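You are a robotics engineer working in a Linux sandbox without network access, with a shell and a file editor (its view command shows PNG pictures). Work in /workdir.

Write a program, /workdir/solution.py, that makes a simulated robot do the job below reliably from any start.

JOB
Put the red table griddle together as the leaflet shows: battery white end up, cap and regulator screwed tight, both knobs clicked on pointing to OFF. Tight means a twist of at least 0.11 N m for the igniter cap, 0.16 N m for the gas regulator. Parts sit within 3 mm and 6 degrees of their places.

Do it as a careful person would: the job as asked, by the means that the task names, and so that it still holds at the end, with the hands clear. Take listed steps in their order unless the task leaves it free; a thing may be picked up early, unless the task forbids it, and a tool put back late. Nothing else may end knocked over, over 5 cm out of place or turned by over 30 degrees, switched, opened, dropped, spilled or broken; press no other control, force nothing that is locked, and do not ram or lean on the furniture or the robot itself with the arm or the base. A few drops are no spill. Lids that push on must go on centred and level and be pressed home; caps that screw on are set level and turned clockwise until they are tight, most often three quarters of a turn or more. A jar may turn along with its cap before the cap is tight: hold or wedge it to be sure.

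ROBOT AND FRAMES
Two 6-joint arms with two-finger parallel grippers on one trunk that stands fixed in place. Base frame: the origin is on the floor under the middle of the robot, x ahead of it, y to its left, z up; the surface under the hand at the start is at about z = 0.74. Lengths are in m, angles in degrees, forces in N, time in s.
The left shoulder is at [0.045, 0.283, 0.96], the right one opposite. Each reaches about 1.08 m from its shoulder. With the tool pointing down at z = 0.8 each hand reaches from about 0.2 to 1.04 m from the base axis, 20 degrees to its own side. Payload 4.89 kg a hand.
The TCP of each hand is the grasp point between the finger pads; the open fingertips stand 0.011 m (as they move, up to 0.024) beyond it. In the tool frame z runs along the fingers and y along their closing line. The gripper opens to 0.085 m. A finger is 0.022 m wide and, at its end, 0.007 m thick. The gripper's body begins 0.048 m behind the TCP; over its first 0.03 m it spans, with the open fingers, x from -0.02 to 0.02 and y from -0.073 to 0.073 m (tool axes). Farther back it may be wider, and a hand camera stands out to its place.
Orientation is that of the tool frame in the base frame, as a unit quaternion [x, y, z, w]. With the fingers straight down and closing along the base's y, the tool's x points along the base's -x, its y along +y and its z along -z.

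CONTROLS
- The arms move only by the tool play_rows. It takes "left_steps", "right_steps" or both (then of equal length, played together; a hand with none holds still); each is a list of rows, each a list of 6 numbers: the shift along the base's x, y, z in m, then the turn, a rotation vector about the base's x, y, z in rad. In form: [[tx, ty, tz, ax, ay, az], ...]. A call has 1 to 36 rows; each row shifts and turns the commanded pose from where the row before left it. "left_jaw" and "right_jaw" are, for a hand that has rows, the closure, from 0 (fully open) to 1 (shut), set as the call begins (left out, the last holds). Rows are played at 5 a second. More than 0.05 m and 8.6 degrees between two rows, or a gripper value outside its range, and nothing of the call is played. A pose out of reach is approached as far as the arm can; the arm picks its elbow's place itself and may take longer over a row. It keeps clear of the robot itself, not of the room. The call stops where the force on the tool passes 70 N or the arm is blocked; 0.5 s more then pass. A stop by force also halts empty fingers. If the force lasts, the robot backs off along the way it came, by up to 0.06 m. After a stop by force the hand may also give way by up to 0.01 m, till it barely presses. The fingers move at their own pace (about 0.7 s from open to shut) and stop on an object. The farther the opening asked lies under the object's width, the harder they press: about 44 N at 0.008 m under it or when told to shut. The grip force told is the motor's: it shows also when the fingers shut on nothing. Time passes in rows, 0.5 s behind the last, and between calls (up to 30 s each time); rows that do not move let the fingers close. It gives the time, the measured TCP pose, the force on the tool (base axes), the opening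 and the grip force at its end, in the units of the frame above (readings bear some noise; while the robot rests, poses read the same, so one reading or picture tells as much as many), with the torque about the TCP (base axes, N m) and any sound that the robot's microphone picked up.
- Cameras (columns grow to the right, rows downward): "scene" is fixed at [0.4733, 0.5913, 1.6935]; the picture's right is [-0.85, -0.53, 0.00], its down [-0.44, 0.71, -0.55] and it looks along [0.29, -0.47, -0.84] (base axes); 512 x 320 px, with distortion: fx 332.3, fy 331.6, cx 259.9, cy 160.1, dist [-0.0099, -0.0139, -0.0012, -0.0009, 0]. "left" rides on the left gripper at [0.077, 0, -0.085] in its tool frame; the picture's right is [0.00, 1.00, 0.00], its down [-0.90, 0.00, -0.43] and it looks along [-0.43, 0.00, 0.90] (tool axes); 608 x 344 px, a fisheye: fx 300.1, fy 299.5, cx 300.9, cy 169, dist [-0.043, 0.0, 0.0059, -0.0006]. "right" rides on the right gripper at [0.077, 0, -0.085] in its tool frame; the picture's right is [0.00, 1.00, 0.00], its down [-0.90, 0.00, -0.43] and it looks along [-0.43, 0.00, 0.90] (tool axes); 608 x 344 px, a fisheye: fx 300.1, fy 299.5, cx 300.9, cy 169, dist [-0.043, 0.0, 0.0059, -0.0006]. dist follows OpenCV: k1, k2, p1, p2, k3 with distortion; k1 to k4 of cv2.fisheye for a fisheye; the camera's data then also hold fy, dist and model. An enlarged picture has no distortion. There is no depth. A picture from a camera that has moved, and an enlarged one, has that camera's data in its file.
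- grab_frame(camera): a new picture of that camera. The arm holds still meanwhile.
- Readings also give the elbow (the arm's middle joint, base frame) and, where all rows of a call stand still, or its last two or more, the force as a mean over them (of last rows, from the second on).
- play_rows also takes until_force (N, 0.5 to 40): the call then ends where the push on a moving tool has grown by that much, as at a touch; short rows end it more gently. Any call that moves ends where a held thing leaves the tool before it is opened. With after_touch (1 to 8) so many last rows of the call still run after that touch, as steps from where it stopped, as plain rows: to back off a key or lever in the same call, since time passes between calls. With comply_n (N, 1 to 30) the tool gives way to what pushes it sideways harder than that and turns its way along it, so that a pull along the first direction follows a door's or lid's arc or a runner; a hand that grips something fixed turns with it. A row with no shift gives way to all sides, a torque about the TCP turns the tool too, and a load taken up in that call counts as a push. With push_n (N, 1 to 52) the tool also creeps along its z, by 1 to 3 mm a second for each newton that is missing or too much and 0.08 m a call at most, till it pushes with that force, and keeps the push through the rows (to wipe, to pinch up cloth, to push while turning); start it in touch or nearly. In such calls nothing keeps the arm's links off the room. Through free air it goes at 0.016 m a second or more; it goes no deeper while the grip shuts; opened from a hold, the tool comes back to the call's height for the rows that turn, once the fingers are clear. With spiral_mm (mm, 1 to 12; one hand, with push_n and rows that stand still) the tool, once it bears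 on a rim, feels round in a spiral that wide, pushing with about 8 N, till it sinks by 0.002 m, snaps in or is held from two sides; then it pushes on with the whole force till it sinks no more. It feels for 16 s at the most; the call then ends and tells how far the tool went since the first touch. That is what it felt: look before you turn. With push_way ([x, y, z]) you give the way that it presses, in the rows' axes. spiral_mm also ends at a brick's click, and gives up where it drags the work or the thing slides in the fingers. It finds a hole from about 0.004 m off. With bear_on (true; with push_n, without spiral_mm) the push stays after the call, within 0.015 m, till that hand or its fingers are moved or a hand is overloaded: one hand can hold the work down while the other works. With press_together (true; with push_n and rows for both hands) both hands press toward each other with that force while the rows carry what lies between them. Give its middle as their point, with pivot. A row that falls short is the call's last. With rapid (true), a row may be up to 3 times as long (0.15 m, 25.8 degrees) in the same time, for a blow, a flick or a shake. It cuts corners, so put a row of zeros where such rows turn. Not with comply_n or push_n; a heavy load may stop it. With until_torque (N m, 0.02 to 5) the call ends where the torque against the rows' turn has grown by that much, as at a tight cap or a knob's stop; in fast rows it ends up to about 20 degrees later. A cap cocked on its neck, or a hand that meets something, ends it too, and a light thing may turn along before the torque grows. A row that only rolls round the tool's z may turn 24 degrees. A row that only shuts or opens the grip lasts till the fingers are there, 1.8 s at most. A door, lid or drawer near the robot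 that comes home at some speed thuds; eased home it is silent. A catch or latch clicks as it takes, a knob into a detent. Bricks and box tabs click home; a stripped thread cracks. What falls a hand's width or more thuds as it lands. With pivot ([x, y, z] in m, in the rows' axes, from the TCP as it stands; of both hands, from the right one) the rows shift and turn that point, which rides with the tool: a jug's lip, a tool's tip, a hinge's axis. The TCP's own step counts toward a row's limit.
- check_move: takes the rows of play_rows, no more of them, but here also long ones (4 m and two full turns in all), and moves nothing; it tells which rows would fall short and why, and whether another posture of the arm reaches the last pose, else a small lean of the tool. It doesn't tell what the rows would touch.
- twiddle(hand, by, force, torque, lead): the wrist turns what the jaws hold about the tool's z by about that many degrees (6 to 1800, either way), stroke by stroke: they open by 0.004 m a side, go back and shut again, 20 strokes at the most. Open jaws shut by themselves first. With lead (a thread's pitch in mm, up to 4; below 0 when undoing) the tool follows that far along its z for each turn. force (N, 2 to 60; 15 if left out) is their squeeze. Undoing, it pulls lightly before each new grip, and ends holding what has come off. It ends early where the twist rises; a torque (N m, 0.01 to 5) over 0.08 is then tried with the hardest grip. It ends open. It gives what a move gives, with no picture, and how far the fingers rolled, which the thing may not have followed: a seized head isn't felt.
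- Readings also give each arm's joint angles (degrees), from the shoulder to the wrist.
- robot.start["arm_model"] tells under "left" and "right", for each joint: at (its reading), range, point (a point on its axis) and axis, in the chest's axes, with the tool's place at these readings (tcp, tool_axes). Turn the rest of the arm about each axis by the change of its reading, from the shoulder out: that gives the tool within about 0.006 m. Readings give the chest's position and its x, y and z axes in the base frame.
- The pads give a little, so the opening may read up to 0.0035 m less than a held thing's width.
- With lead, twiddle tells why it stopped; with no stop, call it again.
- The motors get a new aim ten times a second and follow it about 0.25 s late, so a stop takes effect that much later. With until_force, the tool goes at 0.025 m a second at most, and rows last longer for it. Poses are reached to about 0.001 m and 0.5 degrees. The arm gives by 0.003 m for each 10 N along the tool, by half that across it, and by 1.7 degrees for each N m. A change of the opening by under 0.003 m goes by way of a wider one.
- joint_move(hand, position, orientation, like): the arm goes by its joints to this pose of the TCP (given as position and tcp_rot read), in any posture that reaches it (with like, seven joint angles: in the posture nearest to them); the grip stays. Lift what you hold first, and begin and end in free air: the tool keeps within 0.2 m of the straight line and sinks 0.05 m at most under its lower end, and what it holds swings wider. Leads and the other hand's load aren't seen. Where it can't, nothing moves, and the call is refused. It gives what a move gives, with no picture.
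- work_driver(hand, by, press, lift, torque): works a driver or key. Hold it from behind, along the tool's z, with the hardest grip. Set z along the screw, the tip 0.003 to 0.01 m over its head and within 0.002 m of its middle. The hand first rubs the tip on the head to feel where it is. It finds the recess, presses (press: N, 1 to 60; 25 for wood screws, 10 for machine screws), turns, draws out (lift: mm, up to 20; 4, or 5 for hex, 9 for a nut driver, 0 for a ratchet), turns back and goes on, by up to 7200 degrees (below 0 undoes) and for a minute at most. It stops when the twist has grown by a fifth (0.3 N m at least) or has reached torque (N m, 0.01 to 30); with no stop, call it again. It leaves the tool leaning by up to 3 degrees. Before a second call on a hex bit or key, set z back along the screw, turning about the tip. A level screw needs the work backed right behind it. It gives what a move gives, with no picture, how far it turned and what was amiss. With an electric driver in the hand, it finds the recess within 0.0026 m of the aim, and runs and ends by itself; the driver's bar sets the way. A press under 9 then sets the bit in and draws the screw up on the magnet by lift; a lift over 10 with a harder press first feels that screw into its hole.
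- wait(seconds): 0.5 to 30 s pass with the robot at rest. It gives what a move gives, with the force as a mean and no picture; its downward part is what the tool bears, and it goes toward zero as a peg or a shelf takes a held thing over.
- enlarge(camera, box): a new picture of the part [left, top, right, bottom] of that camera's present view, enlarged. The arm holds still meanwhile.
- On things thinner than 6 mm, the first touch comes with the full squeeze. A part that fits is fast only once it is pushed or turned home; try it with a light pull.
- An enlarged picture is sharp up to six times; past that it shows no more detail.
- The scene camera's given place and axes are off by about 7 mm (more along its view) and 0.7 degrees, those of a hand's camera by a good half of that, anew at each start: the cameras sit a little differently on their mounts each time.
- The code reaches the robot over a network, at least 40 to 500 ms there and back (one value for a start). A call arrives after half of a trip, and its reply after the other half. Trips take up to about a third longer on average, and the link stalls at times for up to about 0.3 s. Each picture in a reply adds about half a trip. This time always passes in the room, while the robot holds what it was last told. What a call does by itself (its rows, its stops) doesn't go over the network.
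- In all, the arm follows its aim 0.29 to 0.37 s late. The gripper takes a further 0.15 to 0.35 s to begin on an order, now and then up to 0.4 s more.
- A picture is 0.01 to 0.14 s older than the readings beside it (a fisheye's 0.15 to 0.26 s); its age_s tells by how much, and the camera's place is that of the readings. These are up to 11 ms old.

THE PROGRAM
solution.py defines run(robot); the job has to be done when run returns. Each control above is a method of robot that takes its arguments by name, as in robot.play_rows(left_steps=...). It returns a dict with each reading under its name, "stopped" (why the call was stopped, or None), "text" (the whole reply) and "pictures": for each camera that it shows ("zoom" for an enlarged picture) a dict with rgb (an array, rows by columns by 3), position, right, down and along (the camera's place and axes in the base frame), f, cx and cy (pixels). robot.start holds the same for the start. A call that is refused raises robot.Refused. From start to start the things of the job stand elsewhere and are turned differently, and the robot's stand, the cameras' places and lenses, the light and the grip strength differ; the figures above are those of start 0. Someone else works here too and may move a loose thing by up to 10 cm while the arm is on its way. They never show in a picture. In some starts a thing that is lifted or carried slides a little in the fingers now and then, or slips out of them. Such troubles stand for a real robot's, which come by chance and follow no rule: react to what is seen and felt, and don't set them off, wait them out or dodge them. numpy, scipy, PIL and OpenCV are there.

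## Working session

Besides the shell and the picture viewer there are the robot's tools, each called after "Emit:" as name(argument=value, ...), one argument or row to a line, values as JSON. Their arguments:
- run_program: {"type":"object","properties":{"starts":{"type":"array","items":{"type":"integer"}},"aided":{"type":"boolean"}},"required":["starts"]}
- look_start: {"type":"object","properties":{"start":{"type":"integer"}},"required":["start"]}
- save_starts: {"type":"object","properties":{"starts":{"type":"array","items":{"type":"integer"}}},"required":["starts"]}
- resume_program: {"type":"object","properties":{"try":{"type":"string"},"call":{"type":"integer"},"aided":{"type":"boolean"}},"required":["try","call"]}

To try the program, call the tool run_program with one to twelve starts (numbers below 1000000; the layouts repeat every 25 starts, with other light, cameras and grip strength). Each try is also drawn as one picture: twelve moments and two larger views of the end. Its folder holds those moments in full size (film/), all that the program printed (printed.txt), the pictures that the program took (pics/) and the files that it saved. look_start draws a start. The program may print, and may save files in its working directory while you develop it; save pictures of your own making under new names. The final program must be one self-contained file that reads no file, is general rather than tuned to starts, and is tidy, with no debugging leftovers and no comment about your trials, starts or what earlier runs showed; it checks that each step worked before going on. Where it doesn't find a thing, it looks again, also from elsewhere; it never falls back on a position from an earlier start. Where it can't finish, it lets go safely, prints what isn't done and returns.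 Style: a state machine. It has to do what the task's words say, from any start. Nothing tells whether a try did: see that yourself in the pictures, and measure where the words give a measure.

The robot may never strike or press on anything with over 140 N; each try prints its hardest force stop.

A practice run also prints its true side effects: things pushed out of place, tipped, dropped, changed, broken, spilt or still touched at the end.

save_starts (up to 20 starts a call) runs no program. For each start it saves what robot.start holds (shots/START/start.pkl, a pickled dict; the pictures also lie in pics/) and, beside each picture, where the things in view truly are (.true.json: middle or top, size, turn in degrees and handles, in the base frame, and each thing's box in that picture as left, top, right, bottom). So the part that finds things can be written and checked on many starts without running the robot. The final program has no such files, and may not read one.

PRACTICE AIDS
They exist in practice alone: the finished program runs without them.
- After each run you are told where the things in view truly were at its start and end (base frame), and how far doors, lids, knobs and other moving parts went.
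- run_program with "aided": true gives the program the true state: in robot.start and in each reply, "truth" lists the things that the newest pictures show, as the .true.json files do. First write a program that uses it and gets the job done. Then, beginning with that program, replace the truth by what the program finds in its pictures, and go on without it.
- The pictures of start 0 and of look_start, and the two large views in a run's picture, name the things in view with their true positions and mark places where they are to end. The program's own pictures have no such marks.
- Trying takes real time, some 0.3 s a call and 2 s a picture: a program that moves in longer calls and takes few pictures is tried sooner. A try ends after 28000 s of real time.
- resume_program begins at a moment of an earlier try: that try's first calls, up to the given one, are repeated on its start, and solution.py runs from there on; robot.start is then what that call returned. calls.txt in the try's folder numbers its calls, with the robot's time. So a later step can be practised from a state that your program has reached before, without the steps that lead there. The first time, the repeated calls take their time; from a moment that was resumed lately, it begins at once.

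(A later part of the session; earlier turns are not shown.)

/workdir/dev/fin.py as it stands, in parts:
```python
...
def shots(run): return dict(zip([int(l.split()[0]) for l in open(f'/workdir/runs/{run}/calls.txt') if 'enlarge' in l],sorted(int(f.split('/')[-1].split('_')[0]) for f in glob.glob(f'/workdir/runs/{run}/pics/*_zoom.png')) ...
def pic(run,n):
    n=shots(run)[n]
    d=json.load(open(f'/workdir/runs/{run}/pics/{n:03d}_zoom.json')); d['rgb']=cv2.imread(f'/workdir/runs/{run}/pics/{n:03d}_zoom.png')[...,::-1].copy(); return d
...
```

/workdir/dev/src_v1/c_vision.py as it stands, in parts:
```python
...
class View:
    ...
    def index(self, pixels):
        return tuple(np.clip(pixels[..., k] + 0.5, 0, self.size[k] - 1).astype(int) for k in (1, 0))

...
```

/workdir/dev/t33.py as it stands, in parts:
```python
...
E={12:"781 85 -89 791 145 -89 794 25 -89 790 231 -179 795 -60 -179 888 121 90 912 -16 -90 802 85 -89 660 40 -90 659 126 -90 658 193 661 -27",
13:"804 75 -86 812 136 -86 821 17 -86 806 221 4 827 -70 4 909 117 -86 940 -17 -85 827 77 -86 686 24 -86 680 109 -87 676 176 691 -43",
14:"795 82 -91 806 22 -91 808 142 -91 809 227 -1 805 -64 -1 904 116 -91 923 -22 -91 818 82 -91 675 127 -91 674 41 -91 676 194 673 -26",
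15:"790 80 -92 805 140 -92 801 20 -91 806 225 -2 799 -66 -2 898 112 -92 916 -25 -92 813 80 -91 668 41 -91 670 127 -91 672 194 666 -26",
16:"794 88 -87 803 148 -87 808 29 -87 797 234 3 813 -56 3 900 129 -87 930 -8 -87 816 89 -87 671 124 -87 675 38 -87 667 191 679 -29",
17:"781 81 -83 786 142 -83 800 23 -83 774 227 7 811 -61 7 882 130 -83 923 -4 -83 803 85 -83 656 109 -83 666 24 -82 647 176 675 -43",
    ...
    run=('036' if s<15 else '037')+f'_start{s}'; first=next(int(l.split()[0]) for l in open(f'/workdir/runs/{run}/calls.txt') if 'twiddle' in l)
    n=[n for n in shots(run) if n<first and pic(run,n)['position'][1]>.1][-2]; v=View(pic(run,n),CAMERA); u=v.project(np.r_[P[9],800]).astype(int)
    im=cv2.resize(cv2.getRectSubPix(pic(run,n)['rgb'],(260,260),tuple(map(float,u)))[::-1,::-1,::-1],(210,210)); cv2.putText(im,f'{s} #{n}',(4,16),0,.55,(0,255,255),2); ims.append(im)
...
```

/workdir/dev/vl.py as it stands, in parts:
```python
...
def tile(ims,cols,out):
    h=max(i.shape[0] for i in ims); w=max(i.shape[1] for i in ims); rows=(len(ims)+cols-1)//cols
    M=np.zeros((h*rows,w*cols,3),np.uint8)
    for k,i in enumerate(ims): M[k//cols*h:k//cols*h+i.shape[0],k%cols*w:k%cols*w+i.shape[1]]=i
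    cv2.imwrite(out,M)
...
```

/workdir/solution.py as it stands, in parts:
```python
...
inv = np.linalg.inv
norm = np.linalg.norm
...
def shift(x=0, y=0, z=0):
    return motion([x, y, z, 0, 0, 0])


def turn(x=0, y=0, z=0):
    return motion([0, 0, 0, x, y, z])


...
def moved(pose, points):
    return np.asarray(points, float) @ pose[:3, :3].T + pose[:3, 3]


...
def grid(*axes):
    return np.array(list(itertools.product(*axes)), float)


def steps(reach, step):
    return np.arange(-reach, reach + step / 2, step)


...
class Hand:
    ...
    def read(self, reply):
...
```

View /workdir/pics/battery.png

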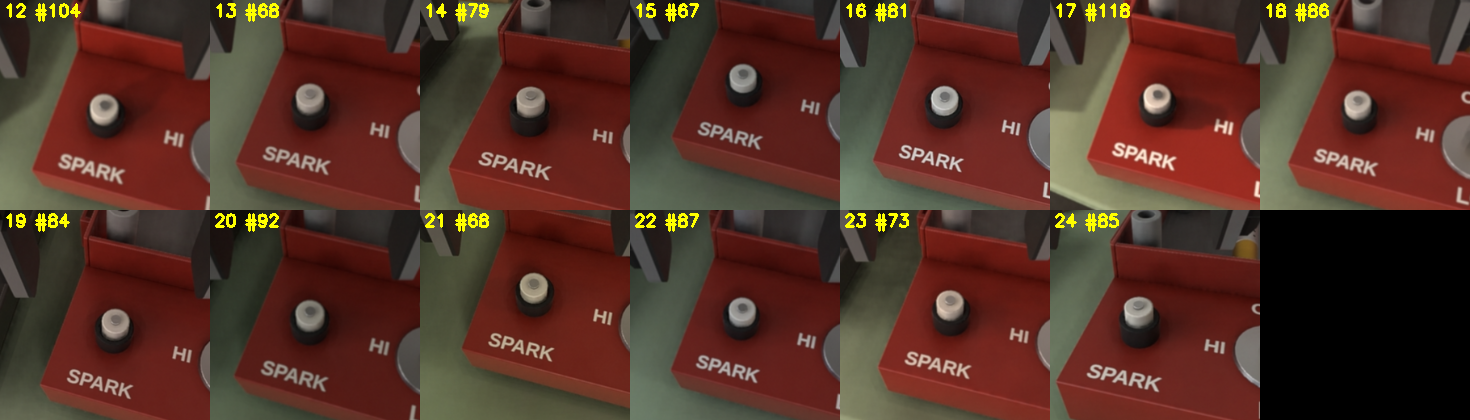

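```bash
cd /workdir/dev; cat > t34.py <<'E'
from fin import *
src=open('t33.py').read(); exec(src[src.index('E={'):src.index('ims=[]')])
out=[]
for s,t in E.items():
    a=np.array(t.split(),float); P=np.vstack([a[3:30].reshape(-1,3)[:,:2],a[30:].reshape(-1,2)]); best=None
    for dx,dy,da in grid(steps(.5,.25),steps(.5,.25),steps(.5,.1)):
        B=shift(a[0]+dx,a[1]+dy,740)@turn(z=a[2]+90+da)@shift(12); off=norm(moved(inv(B),np.c_[P,0*P[:,0]])[:,None,:2]-seats,axis=2).min(1)
        if best is None or (off**2).sum()<best[0]: best=((off**2).sum(),off.max())
    out.append((s,round(float(best[1]),1)))
print(out)
run='036_start14'; print([(n,np.round(pic(run,n)['position'],2).tolist()) for n in list(shots(run))[7:20]])
S=list(shots(run))
ims=[]
for run,ns in (('037_start15',(95,104)),('037_start17',(55,58,65)),('037_start19',(267,)),('036_start14',S[7:13])):
    for n in ns:
        im=cv2.resize(np.clip(pic(run,n)['rgb'][::-1,::-1,::-1]*1.3,0,255).astype(np.uint8),(360,360)); cv2.putText(im,f'{run[-2:]} #{n}',(4,16),0,.55,(0,255,255),2); ims.append(im)
tile(ims,4,'/workdir/pics/incidents.png')
E
python t34.py; cmp /workdir/solution.py /workdir/runs/037_start24/solution.py && echo same file
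```

```text
[(12, 1.5), (13, 1.3), (14, 0.9), (15, 1.3), (16, 1.2), (17, 1.2), (18, 1.4), (19, 1.1), (20, 1.4), (21, 1.4), (22, 1.6), (23, 1.1), (24, 1.0)]
[(17, [0.67, -0.15, 0.93]), (20, [0.67, -0.16, 0.85]), (25, [0.73, -0.14, 0.98]), (27, [0.71, -0.18, 0.98]), (29, [0.76, -0.19, 0.99]), (31, [0.56, -0.17, 0.92]), (34, [0.56, -0.18, 0.84]), (37, [0.69, 0.14, 0.94]), (45, [0.69, 0.14, 0.92]), (47, [0.72, -0.12, 0.93]), (50, [0.72, -0.12, 0.85]), (53, [0.73, 0.02, 0.95]), (63, [0.73, 0.02, 0.93])]
same file
```

View /workdir/pics/incidents.png

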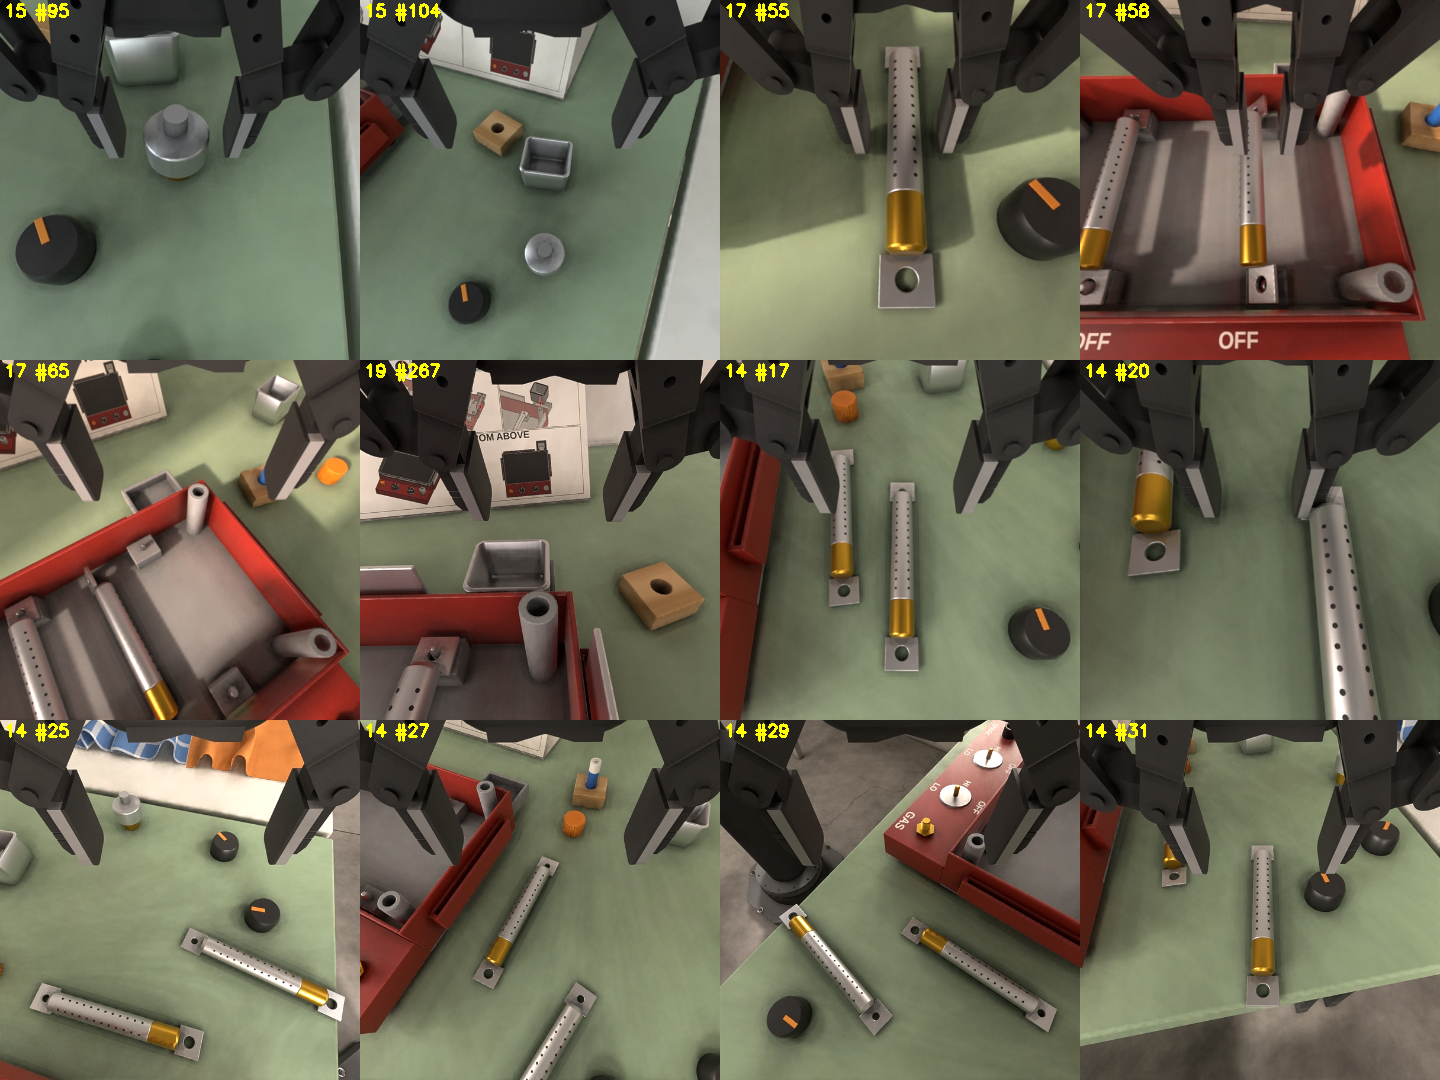

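```bash
cd /workdir && ls -l --time-style=full-iso solution.py && wc -l solution.py && python3 -c "
import ast,importlib.util
src=open('solution.py').read()
ast.parse(src)
s=importlib.util.spec_from_file_location('solution','solution.py');m=importlib.util.module_from_spec(s);s.loader.exec_module(m)
print('run defined:',callable(m.run))
" && echo '--- imports' && grep -nE '^(import|from) ' solution.py && echo '--- leftovers' && (grep -nE '\bopen\(|imwrite|imread|pickle|np\.load|np\.save|truth|TODO|DEBUG' solution.py || echo none) && ls -lt --time-style=full-iso | head -15
```

```text
-rw-r--r-- 1 agent agent 120011 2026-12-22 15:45:42.970680468 +0000 solution.py
2318 solution.pyTraceback (most recent call last):
  File "<string>", line 5, in <module>
    s=importlib.util.spec_from_file_location('solution','solution.py');m=importlib.util.module_from_spec(s);s.loader.exec_module(m)
                                                                                                            ~~~~~~~~~~~~~~~~~~~~^^^
  File "<frozen importlib._bootstrap_external>", line 1023, in exec_module
  File "<frozen importlib._bootstrap>", line 488, in _call_with_frames_removed
  File "/workdir/solution.py", line 1447, in <module>
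    @dataclass
     ^^^^^^^^^
    return wrap(cls)
    return _process_class(cls, init, repr, eq, order, unsafe_hash,
                          frozen, match_args, kw_only, slots,
                          weakref_slot)
    and _is_type(type, cls, dataclasses, dataclasses.KW_ONLY,
        ~~~~~~~~^^^^^^^^^^^^^^^^^^^^^^^^^^^^^^^^^^^^^^^^^^^^^
                 _is_kw_only))):
                 ^^^^^^^^^^^^
    ns = sys.modules.get(cls.__module__).__dict__
         ^^^^^^^^^^^^^^^^^^^^^^^^^^^^^^^^^^^^^^^^
AttributeError: 'NoneType' object has no attribute '__dict__'. Did you mean: '__dir__'?
```

```bash
cd /workdir && sed -n 1,40p solution.py && echo ... && grep -n -A16 '@dataclass' solution.py && echo '--- plain import' && python3 -B -c "import solution; print(callable(solution.run))"; ls dev dev/src; ls -lt --time-style=full-iso | head -15
```

```text
"""Puts the table griddle together in the leaflet's order.

Things are found by matching their shapes with pictures from the hands' cameras. The state machine, Job, takes each
part through APPROACH, GRASP, CARRY, AIM, SEAT, RELEASE and CHECK; the knobs also go through CLICK, the cap and the
regulator through SCREW. A step that fails leads to RECOVER, where the hands let go safely, and to a new look; a part
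that has fallen is then taken from where it lies.
"""
import copy
import enum
import itertools
import re
from dataclasses import dataclass, field, replace
from functools import cached_property, lru_cache, partial
from operator import attrgetter

import cv2
import numpy as np
from scipy.spatial import ConvexHull
from scipy.spatial.transform import Rotation

inv = np.linalg.inv
norm = np.linalg.norm


# ---------------------------------------------------------------- poses
# A pose is a 4 x 4 matrix. Lengths are in mm and angles in degrees throughout.

def motion(v):
    """The pose for a shift v[:3] and a rotation vector v[3:]."""
    pose = np.eye(4)
    pose[:3, :3] = cv2.Rodrigues(np.radians(np.array(v[3:], float)))[0]
    pose[:3, 3] = v[:3]
    return pose


def shift(x=0, y=0, z=0):
    return motion([x, y, z, 0, 0, 0])


def turn(x=0, y=0, z=0):
...
955:@dataclass(frozen=True, eq=False)
956-class Hold:
957-    """One way to pinch a part."""
958-    point: tuple        # where the part is pinched
959-    tool: np.ndarray    # the tool's pose in the part's frame
960-    frame: np.ndarray   # a turn in the part's frame that brings y onto the closing line
961-    width: float
962-    cost: float
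963-    flat: bool          # the part is so thin that the fingertips must touch what it lies on
964-
965-
966-def pinches(points, width, depths, frames=(turn(),), tilts=TILTS, cost=0.0):
967-    """Holds from above in each frame, tilted about the closing line. The fingertips go a depth past a point."""
968-    holds = []
969-    for (rank, depth), tilt in itertools.product(enumerate(depths), tilts):
970-        slant = np.radians(abs((tilt + 45) % 90 - 45))
971-        tool = DOWN @ turn(y=tilt) @ shift(z=(depth - 11 * np.sin(slant)) / np.cos(slant) - fingertip(width))
--
986:@dataclass(frozen=True, eq=False)
987-class Kind:
988-    name: str
989-    shape: Shape
990-    holds: list = ()
991-    same: list = (turn(),)      # the motions that leave the thing as it is
992-    wobbles: list = (turn(),)   # how it may sit amiss in its seat or holder
993-    round: bool = False         # its outline is the same all round its z
994-    sheet: bool = False         # it is thin, and the fingers' camera sees it edge-on
995-    lean: float = 45.0          # how far the hand may lean at the seat
996-    entry: float = 0.0          # how far over its seat the part may first touch
997-    rest: float = 0.0           # how far over its seat it comes to bear
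998-    slop: float = 2.0           # how much higher than that it may be let go
999-    touch: float = 4.0          # the force that tells that it bears, in N
1000-    spiral: tuple = ()          # the half axes of a gentle spiral, if the robot's own would turn it in the fingers
1001-    heavy: bool = False         # it takes both hands
1002-    clicks: bool = False        # it is fast only once it has clicked on
--
1433:@dataclass
1434-class Stance:
1435-    """A hand holding the part at one of its poses."""
1436-    hand: Hand
1437-    hold: Hold
1438-    pose: np.ndarray
1439-    cost: float = 0.0
1440-    spare: float = 20.0     # how much wider than the part the jaws may be
1441-
1442-    @property
1443-    def tool(self):
1444-        return self.pose @ self.hold.tool
1445-
1446-
1447:@dataclass
1448-class Plan:
1449-    purpose: Purpose
1450-    pick: Stance
1451-    put: Stance
1452-    then: 'Plan' = None     # how the other hand goes on
1453-
1454-    @property
1455-    def cost(self):
1456-        return self.pick.cost + self.put.cost + (self.then.cost if self.then else 0)
1457-
1458-
1459-def stances(hand, hold, poses, lean=47, slope=32, lift=True):
1460-    """Those of the part's poses at which a hand reaches it with this hold, the least awkward first."""
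1461-    tools = poses @ hold.tool
1462-    leans = np.degrees(np.arccos(np.clip(-tools[:, 2, 2], -1, 1)))
1463-    slopes = np.degrees(np.arcsin(np.abs(tools[:, 2, 1]).clip(0, 1)))
--
1680:@dataclass
1681-class Search:
1682-    """What has been looked at since anything was last moved."""
1683-    leads: list = field(default_factory=list)   # places where a missing thing may be, each after its merit
1684-    gazed: list = field(default_factory=list)   # places that were seen closely
1685-    views: dict = field(default_factory=dict)   # each hand's views from high up
1686-    rounds: int = 0
1687-    least: float = 0.7                          # the merit that a find needs in a close look
1688-
1689-    def covers(self, point):
1690-        return any(norm((point - place)[:2]) < 50 for place in self.gazed)
1691-
1692-
1693-class Job:
1694-    """The state machine. Each state is a method that returns the next state or raises Trouble."""
1695-
1696-    def __init__(self, robot):
--- plain import
True
dev:
ba.pkl
ba.py
ba2.pkl
ba2.py
ba3.pkl
ba3.py
base.py
bench.py
body.json
body.png
build.py
chk.py
col.pkl
col.py
d12.py
drops.pkl
drops.py
ed.py
exp.py
f_job_old.py
fin.py
fit2.py
fitbody.py
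fitparts.py
geo.py
lb.py
leaf.png
lg.py
lib.py
lw.py
m.png
m2.png
mont.py
mr.py
mv.py
mv_0.json
mv_1.json
mv_10.json
mv_11.json
mv_2.json
mv_3.json
mv_4.json
mv_5.json
mv_6.json
mv_7.json
mv_8.json
mv_9.json
mv_a.txt
mv_b.txt
o_bodyL_0.png
o_bodyL_1.png
o_bodyL_2.png
o_bodyL_3.png
o_bodyL_5.png
o_bodyL_6.png
o_bodyL_7.png
o_bodyL_8.png
o_bodyL_9.png
o_bodyR_0.png
o_bodyR_1.png
o_bodyR_2.png
o_bodyR_3.png
o_bodyR_5.png
o_bodyR_6.png
o_bodyR_8.png
ortho.py
seats.py
src
src_v1
src_v2
src_v3
src_v4
src_v5
src_v6
src_v7
src_v8
t1.py
t1.txt
t10.py
t11.py
t12.py
t13.py
t14.py
t15.py
t19.py
t2.py
t20.py
t21.py
t22.py
t23.py
t24.py
t25.py
t26.py
t27.py
t28.py
t29.py
t3.py
t30.py
t31.py
t32.py
t33.py
t34.py
t4.py
t4b.txt
t5.py
t6.py
t7.py
t7a.txt
t7b.txt
t8.py
t8a.txt
t8b.txt
t9.py
top.py
tri.py
vl.py
wrap.py
wrap_old.py
x1.py
x2.py

dev/src:
a_geometry.py
b_shapes.py
c_vision.py
d_hand.py
e_things.py
f_plans.py
g_job.py
total 148
drwxr-xr-x   2 agent agent   4096 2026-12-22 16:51:29.376784910 +0000 pics
drwxr-xr-x  11 agent agent   4096 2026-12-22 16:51:28.245184036 +0000 dev
drwxr-xr-x 131 agent agent   4096 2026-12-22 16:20:54.120707502 +0000 runs
-rw-r--r--   1 agent agent 120011 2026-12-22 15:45:42.970680468 +0000 solution.py
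drwxr-xr-x  14 agent agent   4096 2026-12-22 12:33:04.292130932 +0000 shots
drwxr-xr-x   3 agent agent   4096 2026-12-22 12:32:56.252702592 +0000 start0
```

```bash
cd /workdir && cp solution.py dev/solution_v8_final.py && for f in solution.py dev/src/f_plans.py; do sed -i "s/    then: 'Plan' = None     # how the other hand goes on/    then: object = None     # the plan by which the other hand goes on/" $f; done; diff dev/solution_v8_final.py solution.py; python3 -B -c "
import importlib.util, runpy
s=importlib.util.spec_from_file_location('solution','solution.py');m=importlib.util.module_from_spec(s);s.loader.exec_module(m)
print('spec load:',callable(m.run))
g={'__name__':'x'};exec(compile(open('solution.py').read(),'solution.py','exec'),g);print('exec:',callable(g['run']))
print('runpy:',callable(runpy.run_path('solution.py')['run']))
"; echo '--- leftovers'; grep -nE '\bopen\(|imwrite|imread|pickle|np\.load|np\.save|truth|TODO|DEBUG' solution.py || echo none; echo '--- runs'; ls runs | tr '\n' ' '; echo; echo ----; cat dev/fin.py
```

```text
1452c1452
<     then: 'Plan' = None     # how the other hand goes on
---
>     then: object = None     # the plan by which the other hand goes on
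spec load: True
exec: True
runpy: True
--- leftovers
none
--- runs
002_start1 003_start0 004_start0 005_start0 006_start0 007_start0 008_start0 009_start0 010_start0 011_start0 012_start0 012_start1 012_start10 012_start11 012_start2 012_start3 012_start4 012_start5 012_start6 012_start7 012_start8 012_start9 013_start0 014_start0 014_start1 014_start2 014_start3 015_start0 015_start1 015_start2 015_start3 016_start0 016_start1 016_start2 016_start3 016_start4 016_start5 016_start6 016_start7 017_start25 017_start27 017_start29 017_start31 017_start33 017_start34 017_start35 017_start36 018_start0 019_start2 020_start2 021_start2 022_start0 022_start1 022_start2 022_start3 023_start4 023_start5 023_start6 023_start7 024_start4 025_start10 025_start11 025_start27 025_start28 025_start4 025_start5 025_start8 025_start9 026_start50 026_start51 026_start52 026_start53 026_start55 026_start58 026_start59 026_start61 027_start51 027_start54 027_start57 027_start61 028_start75 028_start77 028_start78 028_start80 029_start75 029_start77 029_start78 029_start80 030_start76 030_start79 030_start82 030_start85 031_start81 031_start83 031_start84 031_start86 032_start100 032_start101 032_start102 032_start104 032_start106 032_start107 032_start109 032_start111 033_start103 033_start105 033_start108 033_start110 033_start126 033_start127 033_start131 033_start136 034_start125 034_start128 035_start129 035_start130 036_start12 036_start13 036_start14 037_start15 037_start16 037_start17 037_start18 037_start19 037_start20 037_start21 037_start22 037_start23 037_start24 
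----
"""views from the pictures of a run of the final program"""
from vl import *
def shots(run): return dict(zip([int(l.split()[0]) for l in open(f'/workdir/runs/{run}/calls.txt') if 'enlarge' in l],sorted(int(f.split('/')[-1].split('_')[0]) for f in glob.glob(f'/workdir/runs/{run}/pics/*_zoom.png'))))
def pic(run,n):
    n=shots(run)[n]
    d=json.load(open(f'/workdir/runs/{run}/pics/{n:03d}_zoom.json')); d['rgb']=cv2.imread(f'/workdir/runs/{run}/pics/{n:03d}_zoom.png')[...,::-1].copy(); return d
class Cam:
    def __init__(s,run,side): s.run=run; s.mount=camera_mount(pic(run,2 if side=='left' else 4),51.3); s.tint=None
    def look(s,n,opening=85.3):
        v=View(pic(s.run,n),s.mount,s.tint); s.tint=v.tint; return v.among([(hand_shape(opening,False),v.tool,0.7)])
def stock(W,groups,least):
    seek0=World.seek; out=[]
    def seek(w,t,g):
        m,T=seek0(w,t,g); out.append(f"{t.kind.name.split()[-1]} {m:.2f} {None if T is None else moved(T,t.shape.centre)[:2].round()}"); return m,T
    World.seek=seek; miss=W.review(groups,least); World.seek=seek0; print(' | '.join(out)); return miss
if __name__=='__main__':
  for run in sys.argv[1:]:
    L,R=Cam(run,'left'),Cam(run,'right'); V={'right':[R.look(n) for n in (6,8)],'left':[L.look(n) for n in (11,13,15)]}; W=World()
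    for v in V['right']+V['left']: W.add_table(v)
    miss=stock(W,V.values(),.76)
  tile([draw(v,[(t.shape,t.pose) for t in W.known()]+[(t.shape,T) for t,(m,T) in miss.items() if T is not None],.82) for v in V['right']+V['left']],3,'/workdir/pics/v.png')
```

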